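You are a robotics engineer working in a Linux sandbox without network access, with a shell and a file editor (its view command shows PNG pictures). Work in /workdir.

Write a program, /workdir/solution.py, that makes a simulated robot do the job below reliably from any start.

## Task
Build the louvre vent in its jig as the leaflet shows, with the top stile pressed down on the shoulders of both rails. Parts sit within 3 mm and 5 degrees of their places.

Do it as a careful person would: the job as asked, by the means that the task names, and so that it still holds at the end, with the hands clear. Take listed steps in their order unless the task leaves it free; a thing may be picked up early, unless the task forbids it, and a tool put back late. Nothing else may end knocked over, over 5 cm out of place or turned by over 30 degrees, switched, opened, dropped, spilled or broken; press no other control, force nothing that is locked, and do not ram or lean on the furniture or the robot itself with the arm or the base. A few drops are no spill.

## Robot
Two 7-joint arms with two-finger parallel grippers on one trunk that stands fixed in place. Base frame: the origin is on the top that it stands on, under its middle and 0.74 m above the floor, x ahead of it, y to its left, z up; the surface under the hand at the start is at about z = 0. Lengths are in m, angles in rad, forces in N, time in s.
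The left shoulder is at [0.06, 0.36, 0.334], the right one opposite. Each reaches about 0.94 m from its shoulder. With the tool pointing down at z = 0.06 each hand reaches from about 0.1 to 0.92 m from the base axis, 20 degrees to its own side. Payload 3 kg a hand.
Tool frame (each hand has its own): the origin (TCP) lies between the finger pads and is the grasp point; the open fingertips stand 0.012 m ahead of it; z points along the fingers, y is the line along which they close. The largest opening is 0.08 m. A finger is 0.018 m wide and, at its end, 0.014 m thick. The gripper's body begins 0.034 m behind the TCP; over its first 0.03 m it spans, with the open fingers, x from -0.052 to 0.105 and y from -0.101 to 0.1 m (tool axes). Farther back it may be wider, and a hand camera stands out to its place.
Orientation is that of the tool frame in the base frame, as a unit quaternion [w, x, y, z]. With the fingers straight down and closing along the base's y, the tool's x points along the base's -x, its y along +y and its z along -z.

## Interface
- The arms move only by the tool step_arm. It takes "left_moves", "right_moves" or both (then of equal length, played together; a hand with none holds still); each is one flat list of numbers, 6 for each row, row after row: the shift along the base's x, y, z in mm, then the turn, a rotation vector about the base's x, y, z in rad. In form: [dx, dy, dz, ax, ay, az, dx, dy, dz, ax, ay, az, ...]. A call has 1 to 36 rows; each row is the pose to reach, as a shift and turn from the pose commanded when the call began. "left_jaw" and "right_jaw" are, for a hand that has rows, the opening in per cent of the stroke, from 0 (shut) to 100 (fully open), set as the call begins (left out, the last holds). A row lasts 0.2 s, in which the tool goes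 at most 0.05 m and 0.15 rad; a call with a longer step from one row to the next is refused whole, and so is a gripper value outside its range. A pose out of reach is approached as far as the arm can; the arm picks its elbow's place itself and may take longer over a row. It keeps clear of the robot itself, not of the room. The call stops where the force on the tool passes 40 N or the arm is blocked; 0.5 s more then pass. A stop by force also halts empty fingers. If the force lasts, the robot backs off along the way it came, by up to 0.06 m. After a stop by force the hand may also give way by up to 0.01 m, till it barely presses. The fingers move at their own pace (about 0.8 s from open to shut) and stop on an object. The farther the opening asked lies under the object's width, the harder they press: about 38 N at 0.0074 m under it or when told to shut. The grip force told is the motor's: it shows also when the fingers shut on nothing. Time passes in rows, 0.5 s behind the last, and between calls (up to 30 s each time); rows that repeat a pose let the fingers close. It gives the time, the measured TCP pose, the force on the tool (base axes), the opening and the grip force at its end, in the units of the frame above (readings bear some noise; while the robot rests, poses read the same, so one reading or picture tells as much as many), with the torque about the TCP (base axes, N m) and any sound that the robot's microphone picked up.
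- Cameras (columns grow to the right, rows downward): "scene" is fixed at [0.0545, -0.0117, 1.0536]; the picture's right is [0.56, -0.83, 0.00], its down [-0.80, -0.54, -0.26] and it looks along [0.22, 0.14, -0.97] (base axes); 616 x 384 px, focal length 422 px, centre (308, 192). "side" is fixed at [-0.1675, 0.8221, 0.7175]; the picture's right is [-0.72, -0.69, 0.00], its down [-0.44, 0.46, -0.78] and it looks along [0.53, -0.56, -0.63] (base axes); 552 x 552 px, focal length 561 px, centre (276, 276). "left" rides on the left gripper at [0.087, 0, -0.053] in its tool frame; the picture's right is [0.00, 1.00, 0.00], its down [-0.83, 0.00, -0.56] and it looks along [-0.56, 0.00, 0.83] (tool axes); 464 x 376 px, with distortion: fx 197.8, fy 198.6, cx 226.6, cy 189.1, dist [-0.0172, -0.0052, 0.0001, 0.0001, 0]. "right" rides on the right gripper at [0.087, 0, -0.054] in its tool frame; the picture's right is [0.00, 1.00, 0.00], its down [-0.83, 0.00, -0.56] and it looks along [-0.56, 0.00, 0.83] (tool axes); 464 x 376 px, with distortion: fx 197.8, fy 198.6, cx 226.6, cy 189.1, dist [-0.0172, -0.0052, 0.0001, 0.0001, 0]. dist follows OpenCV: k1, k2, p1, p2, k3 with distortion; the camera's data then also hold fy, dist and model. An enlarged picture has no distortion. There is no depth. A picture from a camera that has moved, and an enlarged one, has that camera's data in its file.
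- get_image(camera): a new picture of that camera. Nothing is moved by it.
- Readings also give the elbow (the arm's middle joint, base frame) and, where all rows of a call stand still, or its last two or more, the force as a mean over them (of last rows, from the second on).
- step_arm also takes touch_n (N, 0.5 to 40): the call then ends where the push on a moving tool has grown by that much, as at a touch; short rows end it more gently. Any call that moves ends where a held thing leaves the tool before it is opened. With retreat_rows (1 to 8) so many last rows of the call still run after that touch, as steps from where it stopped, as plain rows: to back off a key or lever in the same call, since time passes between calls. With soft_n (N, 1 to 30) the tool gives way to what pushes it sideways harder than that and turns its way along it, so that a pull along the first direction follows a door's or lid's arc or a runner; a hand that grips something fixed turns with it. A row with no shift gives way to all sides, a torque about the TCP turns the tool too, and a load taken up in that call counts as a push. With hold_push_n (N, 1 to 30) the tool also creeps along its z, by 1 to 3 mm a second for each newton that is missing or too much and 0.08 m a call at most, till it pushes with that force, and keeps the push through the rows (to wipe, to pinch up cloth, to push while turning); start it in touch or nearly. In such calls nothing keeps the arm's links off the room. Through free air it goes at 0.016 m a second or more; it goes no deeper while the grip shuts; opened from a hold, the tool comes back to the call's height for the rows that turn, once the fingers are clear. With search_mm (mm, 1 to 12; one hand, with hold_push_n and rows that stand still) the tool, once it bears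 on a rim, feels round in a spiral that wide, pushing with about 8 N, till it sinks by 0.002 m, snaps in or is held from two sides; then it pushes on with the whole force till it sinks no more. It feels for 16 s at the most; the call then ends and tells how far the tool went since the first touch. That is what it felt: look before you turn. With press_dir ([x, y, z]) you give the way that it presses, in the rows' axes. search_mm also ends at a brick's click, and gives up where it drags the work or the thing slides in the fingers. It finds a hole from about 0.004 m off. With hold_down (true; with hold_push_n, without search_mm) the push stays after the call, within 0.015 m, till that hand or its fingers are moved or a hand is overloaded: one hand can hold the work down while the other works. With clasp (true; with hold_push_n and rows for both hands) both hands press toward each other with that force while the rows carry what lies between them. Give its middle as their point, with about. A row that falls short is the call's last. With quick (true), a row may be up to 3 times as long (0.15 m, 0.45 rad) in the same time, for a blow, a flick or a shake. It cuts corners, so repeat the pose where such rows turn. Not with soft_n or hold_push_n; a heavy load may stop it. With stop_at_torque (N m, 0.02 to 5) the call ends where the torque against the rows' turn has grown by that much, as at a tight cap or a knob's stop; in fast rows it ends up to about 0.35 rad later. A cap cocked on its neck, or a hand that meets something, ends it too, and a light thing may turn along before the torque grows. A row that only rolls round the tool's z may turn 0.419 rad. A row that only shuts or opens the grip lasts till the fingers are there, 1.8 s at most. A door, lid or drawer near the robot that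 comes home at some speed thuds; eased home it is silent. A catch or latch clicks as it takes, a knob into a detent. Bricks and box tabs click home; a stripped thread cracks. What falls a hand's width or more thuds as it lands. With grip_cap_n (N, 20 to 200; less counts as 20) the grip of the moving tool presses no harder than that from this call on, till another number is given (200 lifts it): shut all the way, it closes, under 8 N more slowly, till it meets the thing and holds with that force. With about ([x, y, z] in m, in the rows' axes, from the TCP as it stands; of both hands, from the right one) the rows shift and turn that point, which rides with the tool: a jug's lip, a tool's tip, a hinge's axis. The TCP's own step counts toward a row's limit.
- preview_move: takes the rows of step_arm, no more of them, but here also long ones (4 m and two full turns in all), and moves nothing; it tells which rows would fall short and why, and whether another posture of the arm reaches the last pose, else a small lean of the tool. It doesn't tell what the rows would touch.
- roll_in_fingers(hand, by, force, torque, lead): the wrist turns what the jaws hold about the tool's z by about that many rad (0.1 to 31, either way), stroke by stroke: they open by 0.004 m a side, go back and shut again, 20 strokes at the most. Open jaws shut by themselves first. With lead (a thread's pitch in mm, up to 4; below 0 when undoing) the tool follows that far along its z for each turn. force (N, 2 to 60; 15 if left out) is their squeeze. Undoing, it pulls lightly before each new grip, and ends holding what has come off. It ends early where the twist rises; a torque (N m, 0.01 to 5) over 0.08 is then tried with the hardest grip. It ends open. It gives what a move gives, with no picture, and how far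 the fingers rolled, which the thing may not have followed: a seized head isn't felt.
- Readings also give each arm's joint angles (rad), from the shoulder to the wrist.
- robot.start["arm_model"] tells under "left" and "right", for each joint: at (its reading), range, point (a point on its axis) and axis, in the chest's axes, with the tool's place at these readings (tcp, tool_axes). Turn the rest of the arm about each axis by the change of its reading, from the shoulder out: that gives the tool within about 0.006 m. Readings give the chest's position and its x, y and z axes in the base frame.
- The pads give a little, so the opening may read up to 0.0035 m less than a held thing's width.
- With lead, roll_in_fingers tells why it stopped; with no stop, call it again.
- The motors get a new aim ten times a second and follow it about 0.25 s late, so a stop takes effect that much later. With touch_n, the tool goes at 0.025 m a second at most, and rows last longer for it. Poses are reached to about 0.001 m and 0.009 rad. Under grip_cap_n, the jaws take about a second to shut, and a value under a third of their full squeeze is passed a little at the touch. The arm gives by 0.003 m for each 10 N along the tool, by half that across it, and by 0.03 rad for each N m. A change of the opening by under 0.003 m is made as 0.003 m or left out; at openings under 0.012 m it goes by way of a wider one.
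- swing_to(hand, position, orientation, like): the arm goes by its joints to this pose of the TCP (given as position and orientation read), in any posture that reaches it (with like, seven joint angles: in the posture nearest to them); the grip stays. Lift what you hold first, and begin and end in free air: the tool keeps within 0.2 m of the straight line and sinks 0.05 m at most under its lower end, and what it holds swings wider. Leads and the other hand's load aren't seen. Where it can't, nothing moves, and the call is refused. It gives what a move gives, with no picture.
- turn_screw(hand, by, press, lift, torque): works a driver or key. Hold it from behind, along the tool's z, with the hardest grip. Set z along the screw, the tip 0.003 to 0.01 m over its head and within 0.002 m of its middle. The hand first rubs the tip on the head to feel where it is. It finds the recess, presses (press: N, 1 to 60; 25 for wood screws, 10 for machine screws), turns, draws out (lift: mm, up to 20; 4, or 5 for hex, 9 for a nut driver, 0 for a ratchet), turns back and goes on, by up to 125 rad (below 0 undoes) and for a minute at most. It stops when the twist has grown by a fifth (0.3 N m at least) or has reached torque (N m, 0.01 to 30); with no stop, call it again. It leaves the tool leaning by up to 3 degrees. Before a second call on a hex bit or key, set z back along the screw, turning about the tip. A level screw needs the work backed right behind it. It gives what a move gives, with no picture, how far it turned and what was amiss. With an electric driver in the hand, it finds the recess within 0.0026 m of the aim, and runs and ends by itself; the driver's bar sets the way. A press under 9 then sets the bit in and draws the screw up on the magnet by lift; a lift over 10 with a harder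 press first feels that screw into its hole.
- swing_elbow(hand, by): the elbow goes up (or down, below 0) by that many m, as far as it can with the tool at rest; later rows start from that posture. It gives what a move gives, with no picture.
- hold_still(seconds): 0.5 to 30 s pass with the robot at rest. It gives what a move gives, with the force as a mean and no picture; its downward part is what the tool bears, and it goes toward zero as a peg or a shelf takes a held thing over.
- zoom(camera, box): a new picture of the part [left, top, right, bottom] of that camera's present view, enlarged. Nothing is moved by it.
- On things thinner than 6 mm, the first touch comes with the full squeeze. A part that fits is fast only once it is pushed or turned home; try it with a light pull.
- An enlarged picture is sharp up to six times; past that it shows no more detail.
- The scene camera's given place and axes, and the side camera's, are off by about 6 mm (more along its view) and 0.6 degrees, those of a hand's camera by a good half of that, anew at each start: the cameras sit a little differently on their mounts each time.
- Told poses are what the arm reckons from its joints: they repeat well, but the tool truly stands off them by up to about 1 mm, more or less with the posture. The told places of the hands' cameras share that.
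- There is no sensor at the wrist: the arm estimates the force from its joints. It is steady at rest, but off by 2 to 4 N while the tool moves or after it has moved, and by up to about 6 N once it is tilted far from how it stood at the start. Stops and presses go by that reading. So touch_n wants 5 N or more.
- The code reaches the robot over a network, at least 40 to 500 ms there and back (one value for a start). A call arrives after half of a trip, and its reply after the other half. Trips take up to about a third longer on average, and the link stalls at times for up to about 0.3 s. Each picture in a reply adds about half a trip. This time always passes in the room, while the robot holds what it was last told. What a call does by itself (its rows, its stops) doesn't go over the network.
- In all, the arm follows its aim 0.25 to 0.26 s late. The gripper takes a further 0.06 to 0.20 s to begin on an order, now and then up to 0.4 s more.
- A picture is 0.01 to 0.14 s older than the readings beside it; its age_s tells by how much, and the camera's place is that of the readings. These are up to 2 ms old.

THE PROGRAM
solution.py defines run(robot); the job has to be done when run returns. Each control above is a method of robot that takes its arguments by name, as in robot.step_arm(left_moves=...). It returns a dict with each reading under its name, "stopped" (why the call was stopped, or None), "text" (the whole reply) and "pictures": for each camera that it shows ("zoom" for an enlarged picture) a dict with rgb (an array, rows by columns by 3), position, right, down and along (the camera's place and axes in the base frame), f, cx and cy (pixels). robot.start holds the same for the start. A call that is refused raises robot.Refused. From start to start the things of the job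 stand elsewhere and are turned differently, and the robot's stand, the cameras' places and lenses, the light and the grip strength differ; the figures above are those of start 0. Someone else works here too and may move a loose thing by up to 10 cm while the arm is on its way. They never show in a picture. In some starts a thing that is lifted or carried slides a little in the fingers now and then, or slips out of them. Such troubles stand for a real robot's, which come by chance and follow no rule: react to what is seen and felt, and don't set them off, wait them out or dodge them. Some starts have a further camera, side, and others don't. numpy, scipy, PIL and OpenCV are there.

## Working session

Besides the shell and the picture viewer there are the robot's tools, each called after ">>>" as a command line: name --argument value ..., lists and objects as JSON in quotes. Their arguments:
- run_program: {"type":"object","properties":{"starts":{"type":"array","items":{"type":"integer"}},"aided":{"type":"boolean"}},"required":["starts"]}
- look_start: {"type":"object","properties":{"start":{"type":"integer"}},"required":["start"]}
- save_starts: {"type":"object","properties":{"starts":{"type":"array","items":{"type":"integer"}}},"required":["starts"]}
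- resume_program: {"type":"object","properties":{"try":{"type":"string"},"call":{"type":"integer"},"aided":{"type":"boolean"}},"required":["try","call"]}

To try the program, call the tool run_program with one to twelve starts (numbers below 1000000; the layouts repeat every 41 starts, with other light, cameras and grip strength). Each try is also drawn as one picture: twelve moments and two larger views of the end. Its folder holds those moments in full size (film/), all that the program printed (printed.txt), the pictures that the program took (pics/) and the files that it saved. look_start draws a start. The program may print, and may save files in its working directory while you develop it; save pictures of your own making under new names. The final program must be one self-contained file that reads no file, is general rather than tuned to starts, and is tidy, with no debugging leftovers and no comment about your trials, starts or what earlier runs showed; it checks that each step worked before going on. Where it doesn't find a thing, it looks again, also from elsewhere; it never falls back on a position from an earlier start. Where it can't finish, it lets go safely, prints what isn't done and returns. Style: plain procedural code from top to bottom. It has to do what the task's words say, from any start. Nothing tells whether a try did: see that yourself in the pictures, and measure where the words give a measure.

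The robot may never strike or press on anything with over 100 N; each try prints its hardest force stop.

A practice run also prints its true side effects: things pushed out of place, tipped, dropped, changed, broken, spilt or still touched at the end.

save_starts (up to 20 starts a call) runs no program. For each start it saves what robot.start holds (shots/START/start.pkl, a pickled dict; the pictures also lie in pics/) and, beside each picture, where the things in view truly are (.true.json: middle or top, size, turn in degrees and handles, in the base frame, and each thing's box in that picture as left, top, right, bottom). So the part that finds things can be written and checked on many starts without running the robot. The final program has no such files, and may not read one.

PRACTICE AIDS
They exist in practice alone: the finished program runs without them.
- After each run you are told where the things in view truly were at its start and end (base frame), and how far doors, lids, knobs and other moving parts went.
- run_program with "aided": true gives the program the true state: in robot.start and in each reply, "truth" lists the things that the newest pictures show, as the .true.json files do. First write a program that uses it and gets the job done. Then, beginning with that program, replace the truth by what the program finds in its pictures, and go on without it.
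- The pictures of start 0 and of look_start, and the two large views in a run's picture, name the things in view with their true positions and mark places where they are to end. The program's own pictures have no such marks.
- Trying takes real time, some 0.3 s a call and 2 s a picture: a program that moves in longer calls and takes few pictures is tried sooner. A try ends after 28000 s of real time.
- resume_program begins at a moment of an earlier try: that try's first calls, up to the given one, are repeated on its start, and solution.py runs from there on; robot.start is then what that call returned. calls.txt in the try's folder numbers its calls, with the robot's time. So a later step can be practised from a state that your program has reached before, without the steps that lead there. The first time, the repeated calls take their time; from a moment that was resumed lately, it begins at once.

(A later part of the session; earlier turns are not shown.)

```bash
cd /workdir; mkdir -p dev view; cat > dev/summ.py <<'E'
import pickle, json, glob, numpy as np
for s in range(40):
    st=pickle.load(open(f'shots/{s}/start.pkl','rb'))
    th={}
    for f in glob.glob(f'shots/{s}/pics/*.true.json'):
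        for t in json.load(open(f))['things']:
            th[(t['name'],tuple(t['centre']))]=t
    print('==',s,list(st['pictures'].keys()),st['left_position'],st['right_position'],st['chest position'], np.round(st['pictures']['scene']['position'],2), st['pictures']['scene']['rgb'].shape, st['pictures']['left']['rgb'].shape, st['pictures']['left']['f'])
    for k,t in sorted(th.items()):
        if t['name']=='louvre slat': continue
        print('   ',t['name'],t['centre'],t['size'],t['yaw'],t['tilt'])
    sl=[t for k,t in sorted(th.items()) if t['name']=='louvre slat']
    print('    slats',len(sl),[(t['centre'][0],t['centre'][1],t['yaw']) for t in sl], sl[0]['size'] if sl else None)
E
python3 dev/summ.py
```

```text
== 0 ['scene', 'right', 'left', 'side'] [0.4592, 0.3329, 0.3245] [0.5203, -0.1116, 0.2513] [0.0002, -0.0002, 0.3341] [ 0.05 -0.01  1.05] (384, 616, 3) (376, 464, 3) 197.8
    leaflet [0.661, 0.119, 0.133] [0.42, 0.193, 0.265] -93.0 0
    slotted stile [0.434, 0.126, 0.012] [0.26, 0.034, 0.024] -99.0 0
    slotted stile [0.51, 0.138, 0.012] [0.26, 0.034, 0.024] -88.0 0
    vent rail [0.278, 0.421, 0.017] [0.036, 0.034, 0.158] -173.0 90
    vent rail [0.287, 0.608, 0.017] [0.036, 0.034, 0.158] -73.0 90
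    slats 6 [(0.368, -0.204, 0.0), (0.368, -0.148, 0.0), (0.368, -0.096, 0.0), (0.452, -0.2, 0.0), (0.452, -0.148, 0.0), (0.452, -0.1, 0.0)] [0.028, 0.006, 0.158]
== 1 ['scene', 'right', 'left', 'side'] [0.5175, 0.2316, 0.3435] [0.4907, -0.2142, 0.2583] [-0.0001, 0.0, 0.334] [0.27 0.14 1.04] (384, 616, 3) (376, 464, 3) 197.8
    leaflet [0.674, 0.07, 0.133] [0.42, 0.193, 0.265] -87.0 0
    slotted stile [0.464, 0.109, 0.012] [0.26, 0.034, 0.024] -87.0 0
    slotted stile [0.527, 0.034, 0.012] [0.26, 0.034, 0.024] -90.0 0
    vent rail [0.22, 0.337, 0.017] [0.036, 0.034, 0.158] -51.0 90
    vent rail [0.463, 0.303, 0.019] [0.036, 0.034, 0.158] 119.0 90
    slats 6 [(0.368, -0.254, 0.0), (0.368, -0.198, 0.0), (0.368, -0.146, 0.0), (0.452, -0.25, 0.0), (0.452, -0.198, 0.0), (0.452, -0.15, 0.0)] [0.028, 0.006, 0.158]
== 2 ['scene', 'right', 'left', 'side'] [0.6105, 0.3017, 0.2559] [0.4955, -0.2603, 0.2501] [-0.0002, 0.0001, 0.3341] [0.17 0.14 1.03] (384, 616, 3) (376, 464, 3) 197.8
    leaflet [0.662, 0.196, 0.133] [0.42, 0.193, 0.265] -90.0 0
    slotted stile [0.435, 0.079, 0.012] [0.26, 0.034, 0.024] -95.0 0
    slotted stile [0.52, 0.0, 0.012] [0.26, 0.034, 0.024] -91.0 0
    vent rail [0.281, 0.352, 0.017] [0.036, 0.034, 0.158] 166.0 90
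    vent rail [0.478, 0.346, 0.017] [0.036, 0.034, 0.158] -20.0 90
    slats 6 [(0.368, -0.254, 0.0), (0.368, -0.198, 0.0), (0.368, -0.146, 0.0), (0.452, -0.25, 0.0), (0.452, -0.198, 0.0), (0.452, -0.15, 0.0)] [0.028, 0.006, 0.158]
== 3 ['scene', 'right', 'left', 'side'] [0.6367, 0.1461, 0.2703] [0.5027, -0.3243, 0.3226] [-0.0002, 0.0001, 0.3339] [0.46 0.03 1.06] (384, 616, 3) (376, 464, 3) 197.8
    leaflet [0.663, 0.0, 0.133] [0.42, 0.193, 0.265] -93.0 0
    slotted stile [0.423, -0.041, 0.012] [0.26, 0.034, 0.024] -94.0 0
    slotted stile [0.501, -0.054, 0.012] [0.26, 0.034, 0.024] -85.0 0
    vent rail [0.228, 0.263, 0.017] [0.036, 0.034, 0.158] -173.0 90
    vent rail [0.499, 0.277, 0.017] [0.036, 0.034, 0.158] -174.0 90
    slats 6 [(0.368, -0.354, 0.0), (0.368, -0.298, 0.0), (0.368, -0.246, 0.0), (0.452, -0.35, 0.0), (0.452, -0.298, 0.0), (0.452, -0.25, 0.0)] [0.028, 0.006, 0.158]
== 4 ['scene', 'right', 'left', 'side'] [0.6451, 0.1114, 0.2903] [0.4488, -0.3235, 0.2866] [0.0, 0.0001, 0.3338] [0.03 0.12 1.02] (384, 616, 3) (376, 464, 3) 197.8
    leaflet [0.623, -0.07, 0.133] [0.42, 0.193, 0.265] -92.0 0
    slotted stile [0.366, 0.019, 0.012] [0.26, 0.034, 0.024] -93.0 0
    slotted stile [0.471, 0.059, 0.012] [0.26, 0.034, 0.024] -92.0 0
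    vent rail [0.434, 0.313, 0.017] [0.036, 0.034, 0.158] -26.0 90
    vent rail [0.521, 0.211, 0.017] [0.036, 0.034, 0.158] 171.0 90
    slats 6 [(0.318, -0.304, 0.0), (0.318, -0.248, 0.0), (0.318, -0.196, 0.0), (0.402, -0.3, 0.0), (0.402, -0.248, 0.0), (0.402, -0.2, 0.0)] [0.028, 0.006, 0.158]
== 5 ['scene', 'right', 'left', 'side'] [0.5589, 0.0527, 0.2797] [0.5037, -0.4754, 0.258] [0.0, 0.0001, 0.3341] [ 0.04 -0.06  1.11] (384, 616, 3) (376, 464, 3) 197.8
    leaflet [0.652, 0.002, 0.133] [0.42, 0.193, 0.265] -91.0 0
    slotted stile [0.413, -0.023, 0.012] [0.26, 0.034, 0.024] -87.0 0
    slotted stile [0.511, -0.084, 0.012] [0.26, 0.034, 0.024] -90.0 0
    vent rail [0.234, 0.327, 0.017] [0.036, 0.034, 0.158] 169.0 90
    vent rail [0.363, 0.19, 0.019] [0.036, 0.034, 0.158] -102.0 90
    slats 6 [(0.368, -0.354, 0.0), (0.368, -0.298, 0.0), (0.368, -0.246, 0.0), (0.452, -0.35, 0.0), (0.452, -0.298, 0.0), (0.452, -0.25, 0.0)] [0.028, 0.006, 0.158]
== 6 ['scene', 'right', 'left', 'side'] [0.5184, 0.2274, 0.2864] [0.5636, -0.1281, 0.276] [-0.0, -0.0001, 0.334] [0.04 0.06 1.04] (384, 616, 3) (376, 464, 3) 197.8
    leaflet [0.655, 0.108, 0.133] [0.42, 0.193, 0.265] -94.0 0
    slotted stile [0.422, 0.153, 0.012] [0.26, 0.034, 0.024] -95.0 0
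    slotted stile [0.502, 0.122, 0.012] [0.26, 0.034, 0.024] -94.0 0
    vent rail [0.284, 0.374, 0.017] [0.036, 0.034, 0.158] -101.0 90
    vent rail [0.438, 0.595, 0.017] [0.036, 0.034, 0.158] -87.0 90
    slats 6 [(0.368, -0.204, 0.0), (0.368, -0.148, 0.0), (0.368, -0.096, 0.0), (0.452, -0.2, 0.0), (0.452, -0.148, 0.0), (0.452, -0.1, 0.0)] [0.028, 0.006, 0.158]
== 7 ['scene', 'right', 'left', 'side'] [0.5273, 0.2031, 0.2802] [0.5155, -0.2508, 0.2575] [-0.0001, -0.0, 0.334] [0.15 0.05 1.07] (384, 616, 3) (376, 464, 3) 197.8
    leaflet [0.673, 0.087, 0.133] [0.42, 0.193, 0.265] -89.0 0
    slotted stile [0.398, 0.053, 0.012] [0.26, 0.034, 0.024] -95.0 0
    slotted stile [0.492, 0.075, 0.012] [0.26, 0.034, 0.024] -79.0 0
    vent rail [0.416, 0.287, 0.02] [0.036, 0.034, 0.158] -108.0 90
    vent rail [0.583, 0.421, 0.017] [0.036, 0.034, 0.158] -158.0 90
    slats 6 [(0.368, -0.254, 0.0), (0.368, -0.198, 0.0), (0.368, -0.146, 0.0), (0.452, -0.25, 0.0), (0.452, -0.198, 0.0), (0.452, -0.15, 0.0)] [0.028, 0.006, 0.158]
== 8 ['scene', 'right', 'left', 'side'] [0.5518, 0.2214, 0.3381] [0.5879, -0.1944, 0.2611] [0.0, -0.0002, 0.3338] [0.09 0.   1.05] (384, 616, 3) (376, 464, 3) 197.8
    leaflet [0.608, 0.111, 0.133] [0.42, 0.193, 0.265] -86.0 0
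    slotted stile [0.366, 0.172, 0.012] [0.26, 0.034, 0.024] -81.0 0
    slotted stile [0.452, 0.167, 0.012] [0.26, 0.034, 0.024] -93.0 0
    vent rail [0.208, 0.363, 0.017] [0.036, 0.034, 0.158] -155.0 90
    vent rail [0.209, 0.169, 0.017] [0.036, 0.034, 0.158] 4.0 90
    slats 6 [(0.318, -0.204, 0.0), (0.318, -0.148, 0.0), (0.318, -0.096, 0.0), (0.402, -0.2, 0.0), (0.402, -0.148, 0.0), (0.402, -0.1, 0.0)] [0.028, 0.006, 0.158]
== 9 ['scene', 'right', 'left', 'side'] [0.6198, 0.0328, 0.3062] [0.5164, -0.4606, 0.2737] [-0.0, 0.0001, 0.3338] [-0.05  0.04  1.09] (384, 616, 3) (376, 464, 3) 197.8
    leaflet [0.645, -0.118, 0.133] [0.42, 0.193, 0.265] -89.0 0
    slotted stile [0.443, 0.007, 0.012] [0.26, 0.034, 0.024] -90.0 0
    slotted stile [0.505, -0.005, 0.012] [0.26, 0.034, 0.024] -89.0 0
    vent rail [0.208, 0.216, 0.017] [0.036, 0.034, 0.158] -172.0 90
    vent rail [0.628, 0.321, 0.017] [0.036, 0.034, 0.158] 17.0 90
    slats 6 [(0.368, -0.354, 0.0), (0.368, -0.298, 0.0), (0.368, -0.246, 0.0), (0.452, -0.35, 0.0), (0.452, -0.298, 0.0), (0.452, -0.25, 0.0)] [0.028, 0.006, 0.158]
== 10 ['scene', 'right', 'left', 'side'] [0.6805, 0.161, 0.326] [0.5077, -0.372, 0.3068] [0.0001, 0.0, 0.334] [ 0.19 -0.07  1.08] (384, 616, 3) (376, 464, 3) 197.8
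    leaflet [0.643, 0.009, 0.133] [0.42, 0.193, 0.265] -91.0 0
    slotted stile [0.403, 0.026, 0.012] [0.26, 0.034, 0.024] -88.0 0
    slotted stile [0.491, 0.095, 0.012] [0.26, 0.034, 0.024] -96.0 0
    vent rail [0.276, 0.266, 0.017] [0.036, 0.034, 0.158] 127.0 90
    vent rail [0.356, 0.373, 0.021] [0.036, 0.034, 0.158] -81.0 94
    slats 6 [(0.368, -0.354, 0.0), (0.368, -0.298, 0.0), (0.368, -0.246, 0.0), (0.452, -0.35, 0.0), (0.452, -0.298, 0.0), (0.452, -0.25, 0.0)] [0.028, 0.006, 0.158]
== 11 ['scene', 'right', 'left', 'side'] [0.5324, 0.0776, 0.3386] [0.515, -0.4714, 0.251] [0.0001, 0.0001, 0.3338] [-0.08  0.02  1.09] (384, 616, 3) (376, 464, 3) 197.8
    leaflet [0.547, -0.012, 0.133] [0.42, 0.193, 0.265] -87.0 0
    slotted stile [0.341, 0.024, 0.012] [0.26, 0.034, 0.024] -95.0 0
    slotted stile [0.405, -0.005, 0.012] [0.26, 0.034, 0.024] -89.0 0
    vent rail [0.349, 0.179, 0.018] [0.036, 0.034, 0.158] 66.0 90
    vent rail [0.427, 0.347, 0.017] [0.036, 0.034, 0.158] 32.0 90
    slats 6 [(0.268, -0.354, 0.0), (0.268, -0.298, 0.0), (0.268, -0.246, 0.0), (0.352, -0.35, 0.0), (0.352, -0.298, 0.0), (0.352, -0.25, 0.0)] [0.028, 0.006, 0.158]
== 12 ['scene', 'right', 'left', 'side'] [0.5557, 0.1784, 0.321] [0.5277, -0.2948, 0.3161] [-0.0, 0.0, 0.3339] [-0.09 -0.05  1.06] (384, 616, 3) (376, 464, 3) 197.8
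    leaflet [0.511, -0.018, 0.133] [0.42, 0.193, 0.265] -91.0 0
    slotted stile [0.283, 0.009, 0.012] [0.26, 0.034, 0.024] -99.0 0
    slotted stile [0.368, 0.05, 0.012] [0.26, 0.034, 0.024] -87.0 0
    vent rail [0.219, 0.424, 0.017] [0.036, 0.034, 0.158] 139.0 90
    vent rail [0.413, 0.329, 0.017] [0.036, 0.034, 0.158] 16.0 90
    slats 6 [(0.218, -0.304, 0.0), (0.218, -0.248, 0.0), (0.218, -0.196, 0.0), (0.302, -0.3, 0.0), (0.302, -0.248, 0.0), (0.302, -0.2, 0.0)] [0.028, 0.006, 0.158]
== 13 ['scene', 'right', 'left', 'side'] [0.6554, 0.1745, 0.3309] [0.5897, -0.3138, 0.304] [-0.0, -0.0001, 0.334] [0.03 0.04 1.01] (384, 616, 3) (376, 464, 3) 197.8
    leaflet [0.684, 0.1, 0.133] [0.42, 0.193, 0.265] -90.0 0
    slotted stile [0.418, 0.058, 0.012] [0.26, 0.034, 0.024] -80.0 0
    slotted stile [0.544, 0.092, 0.012] [0.26, 0.034, 0.024] -87.0 0
    vent rail [0.234, 0.357, 0.017] [0.036, 0.034, 0.158] 115.0 90
    vent rail [0.52, 0.293, 0.017] [0.036, 0.034, 0.158] -41.0 90
    slats 6 [(0.368, -0.254, 0.0), (0.368, -0.198, 0.0), (0.368, -0.146, 0.0), (0.452, -0.25, 0.0), (0.452, -0.198, 0.0), (0.452, -0.15, 0.0)] [0.028, 0.006, 0.158]
== 14 ['scene', 'right', 'left', 'side'] [0.6522, 0.1215, 0.271] [0.6031, -0.3377, 0.2587] [-0.0, 0.0, 0.334] [ 0.09 -0.06  1.09] (384, 616, 3) (376, 464, 3) 197.8
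    leaflet [0.634, 0.05, 0.133] [0.42, 0.193, 0.265] -90.0 0
    slotted stile [0.356, 0.081, 0.012] [0.26, 0.034, 0.024] -82.0 0
    slotted stile [0.457, 0.108, 0.012] [0.26, 0.034, 0.024] 103.0 0
    vent rail [0.393, 0.497, 0.017] [0.036, 0.034, 0.158] -84.0 90
    vent rail [0.438, 0.325, 0.017] [0.036, 0.034, 0.158] -169.0 90
    slats 6 [(0.318, -0.304, 0.0), (0.318, -0.248, 0.0), (0.318, -0.196, 0.0), (0.402, -0.3, 0.0), (0.402, -0.248, 0.0), (0.402, -0.2, 0.0)] [0.028, 0.006, 0.158]
== 15 ['scene', 'right', 'left', 'side'] [0.4853, -0.003, 0.3393] [0.465, -0.3582, 0.2746] [-0.0, -0.0001, 0.3341] [-0.05  0.08  1.13] (384, 616, 3) (376, 464, 3) 197.8
    leaflet [0.506, 0.119, 0.133] [0.42, 0.193, 0.265] -93.0 0
    slotted stile [0.272, -0.001, 0.012] [0.26, 0.034, 0.024] -95.0 0
    slotted stile [0.364, 0.064, 0.012] [0.26, 0.034, 0.024] -88.0 0
    vent rail [0.189, 0.256, 0.017] [0.036, 0.034, 0.158] 61.0 90
    vent rail [0.351, 0.493, 0.018] [0.036, 0.034, 0.158] 78.0 90
    slats 6 [(0.218, -0.304, 0.0), (0.218, -0.248, 0.0), (0.218, -0.196, 0.0), (0.302, -0.3, 0.0), (0.302, -0.248, 0.0), (0.302, -0.2, 0.0)] [0.028, 0.006, 0.158]
== 16 ['scene', 'right', 'left', 'side'] [0.5647, 0.2003, 0.2947] [0.5899, -0.3477, 0.3286] [-0.0001, 0.0001, 0.3339] [-0.1  -0.    0.88] (384, 616, 3) (376, 464, 3) 197.8
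    leaflet [0.484, 0.1, 0.133] [0.42, 0.193, 0.265] -90.0 0
    slotted stile [0.21, 0.088, 0.012] [0.26, 0.034, 0.024] -90.0 0
    slotted stile [0.304, 0.08, 0.012] [0.26, 0.034, 0.024] -105.0 0
    vent rail [0.29, 0.272, 0.017] [0.036, 0.034, 0.158] -108.0 90
    vent rail [0.326, 0.39, 0.017] [0.036, 0.034, 0.158] 52.0 90
    slats 6 [(0.168, -0.254, 0.0), (0.168, -0.198, 0.0), (0.168, -0.146, 0.0), (0.252, -0.25, 0.0), (0.252, -0.198, 0.0), (0.252, -0.15, 0.0)] [0.028, 0.006, 0.158]
== 17 ['scene', 'right', 'left', 'side'] [0.5606, 0.415, 0.2689] [0.5075, -0.1286, 0.2637] [0.0, 0.0, 0.334] [0.12 0.01 1.06] (384, 616, 3) (376, 464, 3) 197.8
    leaflet [0.678, 0.139, 0.133] [0.42, 0.193, 0.265] -91.0 0
    slotted stile [0.407, 0.2, 0.012] [0.26, 0.034, 0.024] -83.0 0
    slotted stile [0.506, 0.212, 0.012] [0.26, 0.034, 0.024] -83.0 0
    vent rail [0.169, 0.078, 0.017] [0.036, 0.034, 0.158] 142.0 90
    vent rail [0.28, 0.558, 0.018] [0.036, 0.034, 0.158] 85.0 90
    slats 6 [(0.368, -0.204, 0.0), (0.368, -0.148, 0.0), (0.368, -0.096, 0.0), (0.452, -0.2, 0.0), (0.452, -0.148, 0.0), (0.452, -0.1, 0.0)] [0.028, 0.006, 0.158]
== 18 ['scene', 'right', 'left', 'side'] [0.644, 0.0061, 0.2705] [0.5387, -0.3898, 0.3522] [-0.0001, -0.0, 0.3341] [ 0.05 -0.06  1.04] (384, 616, 3) (376, 464, 3) 197.8
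    leaflet [0.634, 0.0, 0.133] [0.42, 0.193, 0.265] -90.0 0
    slotted stile [0.374, -0.036, 0.012] [0.26, 0.034, 0.024] -98.0 0
    slotted stile [0.495, -0.015, 0.012] [0.26, 0.034, 0.024] -86.0 0
    vent rail [0.208, 0.233, 0.017] [0.036, 0.034, 0.158] 9.0 90
    vent rail [0.49, 0.273, 0.017] [0.036, 0.034, 0.158] -174.0 90
    slats 6 [(0.318, -0.354, 0.0), (0.318, -0.298, 0.0), (0.318, -0.246, 0.0), (0.402, -0.35, 0.0), (0.402, -0.298, 0.0), (0.402, -0.25, 0.0)] [0.028, 0.006, 0.158]
== 19 ['scene', 'right', 'left', 'side'] [0.5473, 0.1111, 0.3343] [0.5183, -0.3282, 0.2732] [-0.0001, -0.0001, 0.3341] [ 0.07 -0.02  1.04] (384, 616, 3) (376, 464, 3) 197.8
    leaflet [0.613, 0.061, 0.133] [0.42, 0.193, 0.265] -92.0 0
    slotted stile [0.368, 0.03, 0.012] [0.26, 0.034, 0.024] -91.0 0
    slotted stile [0.444, 0.047, 0.012] [0.26, 0.034, 0.024] -88.0 0
    vent rail [0.232, 0.257, 0.017] [0.036, 0.034, 0.158] 168.0 90
    vent rail [0.403, 0.259, 0.017] [0.036, 0.034, 0.158] 139.0 90
    slats 6 [(0.318, -0.304, 0.0), (0.318, -0.248, 0.0), (0.318, -0.196, 0.0), (0.402, -0.3, 0.0), (0.402, -0.248, 0.0), (0.402, -0.2, 0.0)] [0.028, 0.006, 0.158]
== 20 ['scene', 'right', 'left', 'side'] [0.5606, 0.0885, 0.2656] [0.4189, -0.3492, 0.3277] [0.0, 0.0001, 0.3342] [0.08 0.03 1.02] (384, 616, 3) (376, 464, 3) 197.8
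    leaflet [0.684, 0.0, 0.133] [0.42, 0.193, 0.265] -90.0 0
    slotted stile [0.416, 0.021, 0.012] [0.26, 0.034, 0.024] -77.0 0
    slotted stile [0.525, 0.025, 0.012] [0.26, 0.034, 0.024] 100.0 0
    vent rail [0.282, 0.276, 0.017] [0.036, 0.034, 0.158] 22.0 90
    vent rail [0.452, 0.141, 0.017] [0.036, 0.034, 0.158] 25.0 90
    slats 6 [(0.368, -0.354, 0.0), (0.368, -0.298, 0.0), (0.368, -0.246, 0.0), (0.452, -0.35, 0.0), (0.452, -0.298, 0.0), (0.452, -0.25, 0.0)] [0.028, 0.006, 0.158]
== 21 ['scene', 'right', 'left', 'side'] [0.5775, 0.1137, 0.3415] [0.5087, -0.2967, 0.2721] [0.0, 0.0001, 0.3341] [-0.   -0.01  1.04] (384, 616, 3) (376, 464, 3) 197.8
    leaflet [0.634, 0.05, 0.133] [0.42, 0.193, 0.265] -90.0 0
    slotted stile [0.382, -0.003, 0.012] [0.26, 0.034, 0.024] -83.0 0
    slotted stile [0.477, -0.06, 0.012] [0.26, 0.034, 0.024] 95.0 0
    vent rail [0.202, 0.377, 0.017] [0.036, 0.034, 0.158] 180.0 90
    vent rail [0.476, 0.27, 0.017] [0.036, 0.034, 0.158] -135.0 90
    slats 6 [(0.318, -0.304, 0.0), (0.318, -0.248, 0.0), (0.318, -0.196, 0.0), (0.402, -0.3, 0.0), (0.402, -0.248, 0.0), (0.402, -0.2, 0.0)] [0.028, 0.006, 0.158]
== 22 ['scene', 'right', 'left', 'side'] [0.6063, 0.3125, 0.3252] [0.582, -0.1464, 0.2571] [0.0, -0.0, 0.3342] [0.55 0.11 1.13] (384, 616, 3) (376, 464, 3) 197.8
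    leaflet [0.476, 0.123, 0.133] [0.42, 0.193, 0.265] -87.0 0
    slotted stile [0.233, 0.091, 0.012] [0.26, 0.034, 0.024] -97.0 0
    slotted stile [0.314, 0.099, 0.012] [0.26, 0.034, 0.024] 88.0 0
    vent rail [0.212, 0.543, 0.017] [0.036, 0.034, 0.158] 106.0 90
    vent rail [0.285, 0.329, 0.017] [0.036, 0.034, 0.158] -173.0 90
    slats 6 [(0.168, -0.254, 0.0), (0.168, -0.198, 0.0), (0.168, -0.146, 0.0), (0.252, -0.25, 0.0), (0.252, -0.198, 0.0), (0.252, -0.15, 0.0)] [0.028, 0.006, 0.158]
== 23 ['scene', 'right', 'left', 'side'] [0.601, 0.2543, 0.286] [0.5749, -0.2677, 0.2508] [0.0001, -0.0, 0.3339] [0.19 0.12 1.02] (384, 616, 3) (376, 464, 3) 197.8
    leaflet [0.684, 0.1, 0.133] [0.42, 0.193, 0.265] -90.0 0
    slotted stile [0.416, 0.141, 0.012] [0.26, 0.034, 0.024] -86.0 0
    slotted stile [0.531, 0.022, 0.012] [0.26, 0.034, 0.024] -94.0 0
    vent rail [0.242, 0.338, 0.017] [0.036, 0.034, 0.158] 84.0 90
    vent rail [0.539, 0.29, 0.017] [0.036, 0.034, 0.158] 28.0 90
    slats 6 [(0.368, -0.254, 0.0), (0.368, -0.198, 0.0), (0.368, -0.146, 0.0), (0.452, -0.25, 0.0), (0.452, -0.198, 0.0), (0.452, -0.15, 0.0)] [0.028, 0.006, 0.158]
== 24 ['scene', 'right', 'left', 'side'] [0.5915, 0.224, 0.3543] [0.56, -0.1756, 0.2778] [0.0001, -0.0, 0.334] [0.08 0.13 1.06] (384, 616, 3) (376, 464, 3) 197.8
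    leaflet [0.634, 0.1, 0.133] [0.42, 0.193, 0.265] -90.0 0
    slotted stile [0.378, 0.155, 0.012] [0.26, 0.034, 0.024] -80.0 0
    slotted stile [0.462, 0.082, 0.012] [0.26, 0.034, 0.024] -94.0 0
    vent rail [0.437, 0.408, 0.017] [0.036, 0.034, 0.158] -5.0 90
    vent rail [0.493, 0.307, 0.017] [0.036, 0.034, 0.158] 4.0 90
    slats 6 [(0.318, -0.254, 0.0), (0.318, -0.198, 0.0), (0.318, -0.146, 0.0), (0.402, -0.25, 0.0), (0.402, -0.198, 0.0), (0.402, -0.15, 0.0)] [0.028, 0.006, 0.158]
== 25 ['scene', 'right', 'left', 'side'] [0.5624, 0.083, 0.3547] [0.5173, -0.4289, 0.2565] [-0.0, 0.0, 0.3342] [0.16 0.18 1.48] (384, 616, 3) (376, 464, 3) 197.8
    leaflet [0.606, -0.052, 0.133] [0.42, 0.193, 0.265] -90.0 0
    slotted stile [0.367, -0.008, 0.012] [0.26, 0.034, 0.024] -88.0 0
    slotted stile [0.463, -0.011, 0.012] [0.26, 0.034, 0.024] -92.0 0
    vent rail [0.481, 0.421, 0.017] [0.036, 0.034, 0.158] 180.0 90
    vent rail [0.504, 0.228, 0.017] [0.036, 0.034, 0.158] 94.0 90
    slats 6 [(0.318, -0.304, 0.0), (0.318, -0.248, 0.0), (0.318, -0.196, 0.0), (0.402, -0.3, 0.0), (0.402, -0.248, 0.0), (0.402, -0.2, 0.0)] [0.028, 0.006, 0.158]
== 26 ['scene', 'right', 'left', 'side'] [0.6276, 0.0231, 0.3326] [0.5095, -0.4517, 0.2972] [0.0001, -0.0001, 0.334] [-0.05 -0.04  1.05] (384, 616, 3) (376, 464, 3) 197.8
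    leaflet [0.628, 0.11, 0.133] [0.42, 0.193, 0.265] -90.0 0
    slotted stile [0.366, -0.024, 0.012] [0.26, 0.034, 0.024] -83.0 0
    slotted stile [0.436, -0.071, 0.012] [0.26, 0.034, 0.024] -89.0 0
    vent rail [0.286, 0.379, 0.017] [0.036, 0.034, 0.158] -7.0 90
    vent rail [0.449, 0.247, 0.017] [0.036, 0.034, 0.158] 144.0 90
    slats 6 [(0.318, -0.354, 0.0), (0.318, -0.298, 0.0), (0.318, -0.246, 0.0), (0.402, -0.35, 0.0), (0.402, -0.298, 0.0), (0.402, -0.25, 0.0)] [0.028, 0.006, 0.158]
== 27 ['scene', 'right', 'left', 'side'] [0.6805, 0.0737, 0.2494] [0.4849, -0.473, 0.2466] [0.0003, -0.0003, 0.3339] [-0.08  0.32  0.9 ] (384, 616, 3) (376, 464, 3) 197.8
    leaflet [0.513, -0.017, 0.133] [0.42, 0.193, 0.265] -91.0 0
    slotted stile [0.256, 0.057, 0.012] [0.26, 0.034, 0.024] -93.0 0
    slotted stile [0.34, 0.047, 0.012] [0.26, 0.034, 0.024] -91.0 0
    vent rail [0.029, 0.09, 0.017] [0.036, 0.034, 0.158] -100.0 90
    vent rail [0.37, 0.275, 0.017] [0.036, 0.034, 0.158] 121.0 90
    slats 6 [(0.218, -0.354, 0.0), (0.218, -0.298, 0.0), (0.218, -0.246, 0.0), (0.302, -0.35, 0.0), (0.302, -0.298, 0.0), (0.302, -0.25, 0.0)] [0.028, 0.006, 0.158]
== 28 ['scene', 'right', 'left', 'side'] [0.5448, 0.1313, 0.2763] [0.6338, -0.2501, 0.3507] [0.0, -0.0001, 0.3341] [0.5  0.22 1.47] (384, 616, 3) (376, 464, 3) 197.8
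    leaflet [0.644, 0.202, 0.133] [0.42, 0.193, 0.265] -89.0 0
    slotted stile [0.425, 0.049, 0.012] [0.26, 0.034, 0.024] -90.0 0
    slotted stile [0.503, -0.02, 0.012] [0.26, 0.034, 0.024] -89.0 0
    vent rail [0.304, 0.45, 0.017] [0.036, 0.034, 0.158] 151.0 90
    vent rail [0.367, 0.294, 0.018] [0.036, 0.034, 0.158] 66.0 90
    slats 6 [(0.368, -0.254, 0.0), (0.368, -0.198, 0.0), (0.368, -0.146, 0.0), (0.452, -0.25, 0.0), (0.452, -0.198, 0.0), (0.452, -0.15, 0.0)] [0.028, 0.006, 0.158]
== 29 ['scene', 'right', 'left', 'side'] [0.6015, 0.1524, 0.2674] [0.4653, -0.2929, 0.315] [-0.0, 0.0001, 0.334] [0.01 0.06 1.03] (384, 616, 3) (376, 464, 3) 197.8
    leaflet [0.659, 0.146, 0.133] [0.42, 0.193, 0.265] -89.0 0
    slotted stile [0.43, 0.038, 0.012] [0.26, 0.034, 0.024] -101.0 0
    slotted stile [0.518, 0.033, 0.012] [0.26, 0.034, 0.024] -91.0 0
    vent rail [0.29, 0.277, 0.019] [0.036, 0.034, 0.158] 114.0 90
    vent rail [0.296, 0.457, 0.017] [0.036, 0.034, 0.158] 29.0 90
    slats 6 [(0.368, -0.254, 0.0), (0.368, -0.198, 0.0), (0.368, -0.146, 0.0), (0.452, -0.25, 0.0), (0.452, -0.198, 0.0), (0.452, -0.15, 0.0)] [0.028, 0.006, 0.158]
== 30 ['scene', 'right', 'left', 'side'] [0.6037, 0.1264, 0.2666] [0.4448, -0.3217, 0.2924] [-0.0001, -0.0001, 0.3339] [ 0.1  -0.09  1.08] (384, 616, 3) (376, 464, 3) 197.8
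    leaflet [0.625, 0.071, 0.133] [0.42, 0.193, 0.265] -87.0 0
    slotted stile [0.366, 0.034, 0.012] [0.26, 0.034, 0.024] -79.0 0
    slotted stile [0.471, 0.067, 0.012] [0.26, 0.034, 0.024] -90.0 0
    vent rail [0.253, 0.413, 0.017] [0.036, 0.034, 0.158] 162.0 90
    vent rail [0.444, 0.337, 0.017] [0.036, 0.034, 0.158] 5.0 90
    slats 6 [(0.318, -0.304, 0.0), (0.318, -0.248, 0.0), (0.318, -0.196, 0.0), (0.402, -0.3, 0.0), (0.402, -0.248, 0.0), (0.402, -0.2, 0.0)] [0.028, 0.006, 0.158]
== 31 ['scene', 'right', 'left', 'side'] [0.5384, 0.045, 0.3459] [0.3978, -0.3636, 0.3004] [-0.0001, -0.0001, 0.3339] [-0.1   0.01  0.89] (384, 616, 3) (376, 464, 3) 197.8
    leaflet [0.525, -0.009, 0.133] [0.42, 0.193, 0.265] -91.0 0
    slotted stile [0.275, -0.062, 0.012] [0.26, 0.034, 0.024] -89.0 0
    slotted stile [0.356, -0.04, 0.012] [0.26, 0.034, 0.024] -88.0 0
    vent rail [0.256, 0.427, 0.017] [0.036, 0.034, 0.158] 57.0 90
    vent rail [0.314, 0.311, 0.037] [0.036, 0.034, 0.158] -92.0 67
    slats 6 [(0.218, -0.354, 0.0), (0.218, -0.298, 0.0), (0.218, -0.246, 0.0), (0.302, -0.35, 0.0), (0.302, -0.298, 0.0), (0.302, -0.25, 0.0)] [0.028, 0.006, 0.158]
== 32 ['scene', 'right', 'left', 'side'] [0.6616, 0.1767, 0.2978] [0.5762, -0.2523, 0.3231] [-0.0, 0.0, 0.3341] [0.1  0.03 1.06] (384, 616, 3) (376, 464, 3) 197.8
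    leaflet [0.668, 0.05, 0.133] [0.42, 0.193, 0.265] -90.0 0
    slotted stile [0.423, 0.069, 0.012] [0.26, 0.034, 0.024] -81.0 0
    slotted stile [0.51, 0.127, 0.012] [0.26, 0.034, 0.024] 83.0 0
    vent rail [0.283, 0.416, 0.017] [0.036, 0.034, 0.158] 0.0 90
    vent rail [0.367, 0.291, 0.017] [0.036, 0.034, 0.158] -104.0 90
    slats 6 [(0.368, -0.254, 0.0), (0.368, -0.198, 0.0), (0.368, -0.146, 0.0), (0.452, -0.25, 0.0), (0.452, -0.198, 0.0), (0.452, -0.15, 0.0)] [0.028, 0.006, 0.158]
== 33 ['scene', 'right', 'left', 'side'] [0.4992, 0.2534, 0.2563] [0.6141, -0.2255, 0.3173] [0.0001, -0.0001, 0.3342] [0.35 0.24 1.09] (384, 616, 3) (376, 464, 3) 197.8
    leaflet [0.676, 0.036, 0.133] [0.42, 0.193, 0.265] -87.0 0
    slotted stile [0.415, 0.045, 0.012] [0.26, 0.034, 0.024] -83.0 0
    slotted stile [0.508, 0.139, 0.012] [0.26, 0.034, 0.024] -95.0 0
    vent rail [0.349, 0.343, 0.017] [0.036, 0.034, 0.158] 15.0 90
    vent rail [0.602, 0.4, 0.017] [0.036, 0.034, 0.158] -16.0 90
    slats 6 [(0.368, -0.254, 0.0), (0.368, -0.198, 0.0), (0.368, -0.146, 0.0), (0.452, -0.25, 0.0), (0.452, -0.198, 0.0), (0.452, -0.15, 0.0)] [0.028, 0.006, 0.158]
== 34 ['scene', 'right', 'left', 'side'] [0.5585, 0.0434, 0.3443] [0.4658, -0.3981, 0.2899] [0.0, 0.0001, 0.334] [ 0.22 -0.08  1.1 ] (384, 616, 3) (376, 464, 3) 197.8
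    leaflet [0.662, 0.003, 0.133] [0.42, 0.193, 0.265] -91.0 0
    slotted stile [0.433, -0.001, 0.012] [0.26, 0.034, 0.024] 89.0 0
    slotted stile [0.49, 0.009, 0.012] [0.26, 0.034, 0.024] -89.0 0
    vent rail [0.316, 0.32, 0.017] [0.036, 0.034, 0.158] 46.0 90
    vent rail [0.533, 0.409, 0.017] [0.036, 0.034, 0.158] 129.0 90
    slats 6 [(0.368, -0.354, 0.0), (0.368, -0.298, 0.0), (0.368, -0.246, 0.0), (0.452, -0.35, 0.0), (0.452, -0.298, 0.0), (0.452, -0.25, 0.0)] [0.028, 0.006, 0.158]
== 35 ['scene', 'right', 'left', 'side'] [0.5981, 0.201, 0.2816] [0.527, -0.1994, 0.2692] [0.0001, 0.0001, 0.334] [0.01 0.17 0.98] (384, 616, 3) (376, 464, 3) 197.8
    leaflet [0.667, 0.068, 0.133] [0.42, 0.193, 0.265] -91.0 0
    slotted stile [0.419, 0.104, 0.012] [0.26, 0.034, 0.024] -84.0 0
    slotted stile [0.491, 0.09, 0.012] [0.26, 0.034, 0.024] -94.0 0
    vent rail [0.208, 0.34, 0.017] [0.036, 0.034, 0.158] -38.0 90
    vent rail [0.405, 0.282, 0.017] [0.036, 0.034, 0.158] -96.0 90
    slats 6 [(0.368, -0.254, 0.0), (0.368, -0.198, 0.0), (0.368, -0.146, 0.0), (0.452, -0.25, 0.0), (0.452, -0.198, 0.0), (0.452, -0.15, 0.0)] [0.028, 0.006, 0.158]
== 36 ['scene', 'right', 'left', 'side'] [0.6304, 0.1014, 0.2679] [0.5156, -0.3162, 0.3462] [-0.0, 0.0, 0.334] [ 0.09 -0.03  1.08] (384, 616, 3) (376, 464, 3) 197.8
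    leaflet [0.67, 0.068, 0.133] [0.42, 0.193, 0.265] -86.0 0
    slotted stile [0.429, 0.037, 0.012] [0.26, 0.034, 0.024] -100.0 0
    slotted stile [0.514, -0.033, 0.012] [0.26, 0.034, 0.024] -87.0 0
    vent rail [0.302, 0.422, 0.017] [0.036, 0.034, 0.158] 83.0 90
    vent rail [0.482, 0.318, 0.017] [0.036, 0.034, 0.158] 168.0 90
    slats 6 [(0.368, -0.354, 0.0), (0.368, -0.298, 0.0), (0.368, -0.246, 0.0), (0.452, -0.35, 0.0), (0.452, -0.298, 0.0), (0.452, -0.25, 0.0)] [0.028, 0.006, 0.158]
== 37 ['scene', 'right', 'left', 'side'] [0.6285, 0.1714, 0.3081] [0.6421, -0.2632, 0.277] [-0.0, 0.0, 0.3341] [0.1  0.03 1.06] (384, 616, 3) (376, 464, 3) 197.8
    leaflet [0.684, 0.1, 0.133] [0.42, 0.193, 0.265] -90.0 0
    slotted stile [0.43, 0.078, 0.012] [0.26, 0.034, 0.024] -83.0 0
    slotted stile [0.515, 0.039, 0.012] [0.26, 0.034, 0.024] -93.0 0
    vent rail [0.266, 0.302, 0.017] [0.036, 0.034, 0.158] 154.0 90
    vent rail [0.516, 0.273, 0.017] [0.036, 0.034, 0.158] -58.0 90
    slats 6 [(0.368, -0.254, 0.0), (0.368, -0.198, 0.0), (0.368, -0.146, 0.0), (0.452, -0.25, 0.0), (0.452, -0.198, 0.0), (0.452, -0.15, 0.0)] [0.028, 0.006, 0.158]
== 38 ['scene', 'right', 'left', 'side'] [0.4583, 0.2496, 0.2963] [0.4954, -0.1367, 0.2614] [-0.0, -0.0, 0.334] [0.   0.1  1.02] (384, 616, 3) (376, 464, 3) 197.8
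    leaflet [0.584, 0.15, 0.133] [0.42, 0.193, 0.265] -90.0 0
    slotted stile [0.338, 0.131, 0.012] [0.26, 0.034, 0.024] -87.0 0
    slotted stile [0.407, 0.172, 0.012] [0.26, 0.034, 0.024] -85.0 0
    vent rail [0.19, 0.446, 0.018] [0.036, 0.034, 0.158] 2.0 90
    vent rail [0.424, 0.376, 0.017] [0.036, 0.034, 0.158] 23.0 90
    slats 6 [(0.268, -0.204, 0.0), (0.268, -0.148, 0.0), (0.268, -0.096, 0.0), (0.352, -0.2, 0.0), (0.352, -0.148, 0.0), (0.352, -0.1, 0.0)] [0.028, 0.006, 0.158]
== 39 ['scene', 'right', 'left', 'side'] [0.5555, 0.07, 0.3313] [0.5038, -0.329, 0.3062] [-0.0002, -0.0, 0.3339] [ 0.1  -0.01  1.03] (384, 616, 3) (376, 464, 3) 197.8
    leaflet [0.61, -0.022, 0.133] [0.42, 0.193, 0.265] -94.0 0
    slotted stile [0.364, 0.003, 0.012] [0.26, 0.034, 0.024] -84.0 0
    slotted stile [0.438, -0.042, 0.012] [0.26, 0.034, 0.024] -86.0 0
    vent rail [0.307, 0.231, 0.017] [0.036, 0.034, 0.158] -150.0 90
    vent rail [0.56, 0.259, 0.017] [0.036, 0.034, 0.158] 111.0 90
    slats 6 [(0.318, -0.354, 0.0), (0.318, -0.298, 0.0), (0.318, -0.246, 0.0), (0.402, -0.35, 0.0), (0.402, -0.298, 0.0), (0.402, -0.25, 0.0)] [0.028, 0.006, 0.158]
```

```bash
cd /workdir; cat > dev/mont.py <<'E'
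import pickle, sys, numpy as np, cv2
cam=sys.argv[1]; cols=int(sys.argv[2]); out=sys.argv[3]; ss=[int(a) for a in sys.argv[4:]]
ims=[]
for s in ss:
    st=pickle.load(open(f'shots/{s}/start.pkl','rb'))
    im=st['pictures'][cam]['rgb'][:,:,::-1].copy()
    cv2.putText(im,str(s),(5,25),0,0.8,(0,255,255),2)
    ims.append(im)
while len(ims)%cols: ims.append(np.zeros_like(ims[0]))
cv2.imwrite(out,np.vstack([np.hstack(ims[i:i+cols]) for i in range(0,len(ims),cols)]))
E
python3 dev/mont.py scene 3 view/m1.png 0 1 2 3 4 5 6 7 8 9 10 11
cat > solution.py <<'E'
import numpy as np, cv2, pickle
def run(robot):
    print(robot.start.keys())
    print(robot.start.get('truth'))
    for cam,box in [('side',[110,80,330,290]),('scene',[300,0,500,165]),('right',[230,145,464,360]),('left',[0,155,232,340]),('side',[200,190,360,350]),('side',[90,310,290,490]),('scene',[240,90,400,240]),('scene',[385,160,485,260])]:
        r=robot.zoom(camera=cam,box=box)
        p=r['pictures']['zoom']
        print(r['text'], {k:(v.shape if k=='rgb' else v) for k,v in p.items()})
E
```

```text
(no output)
```

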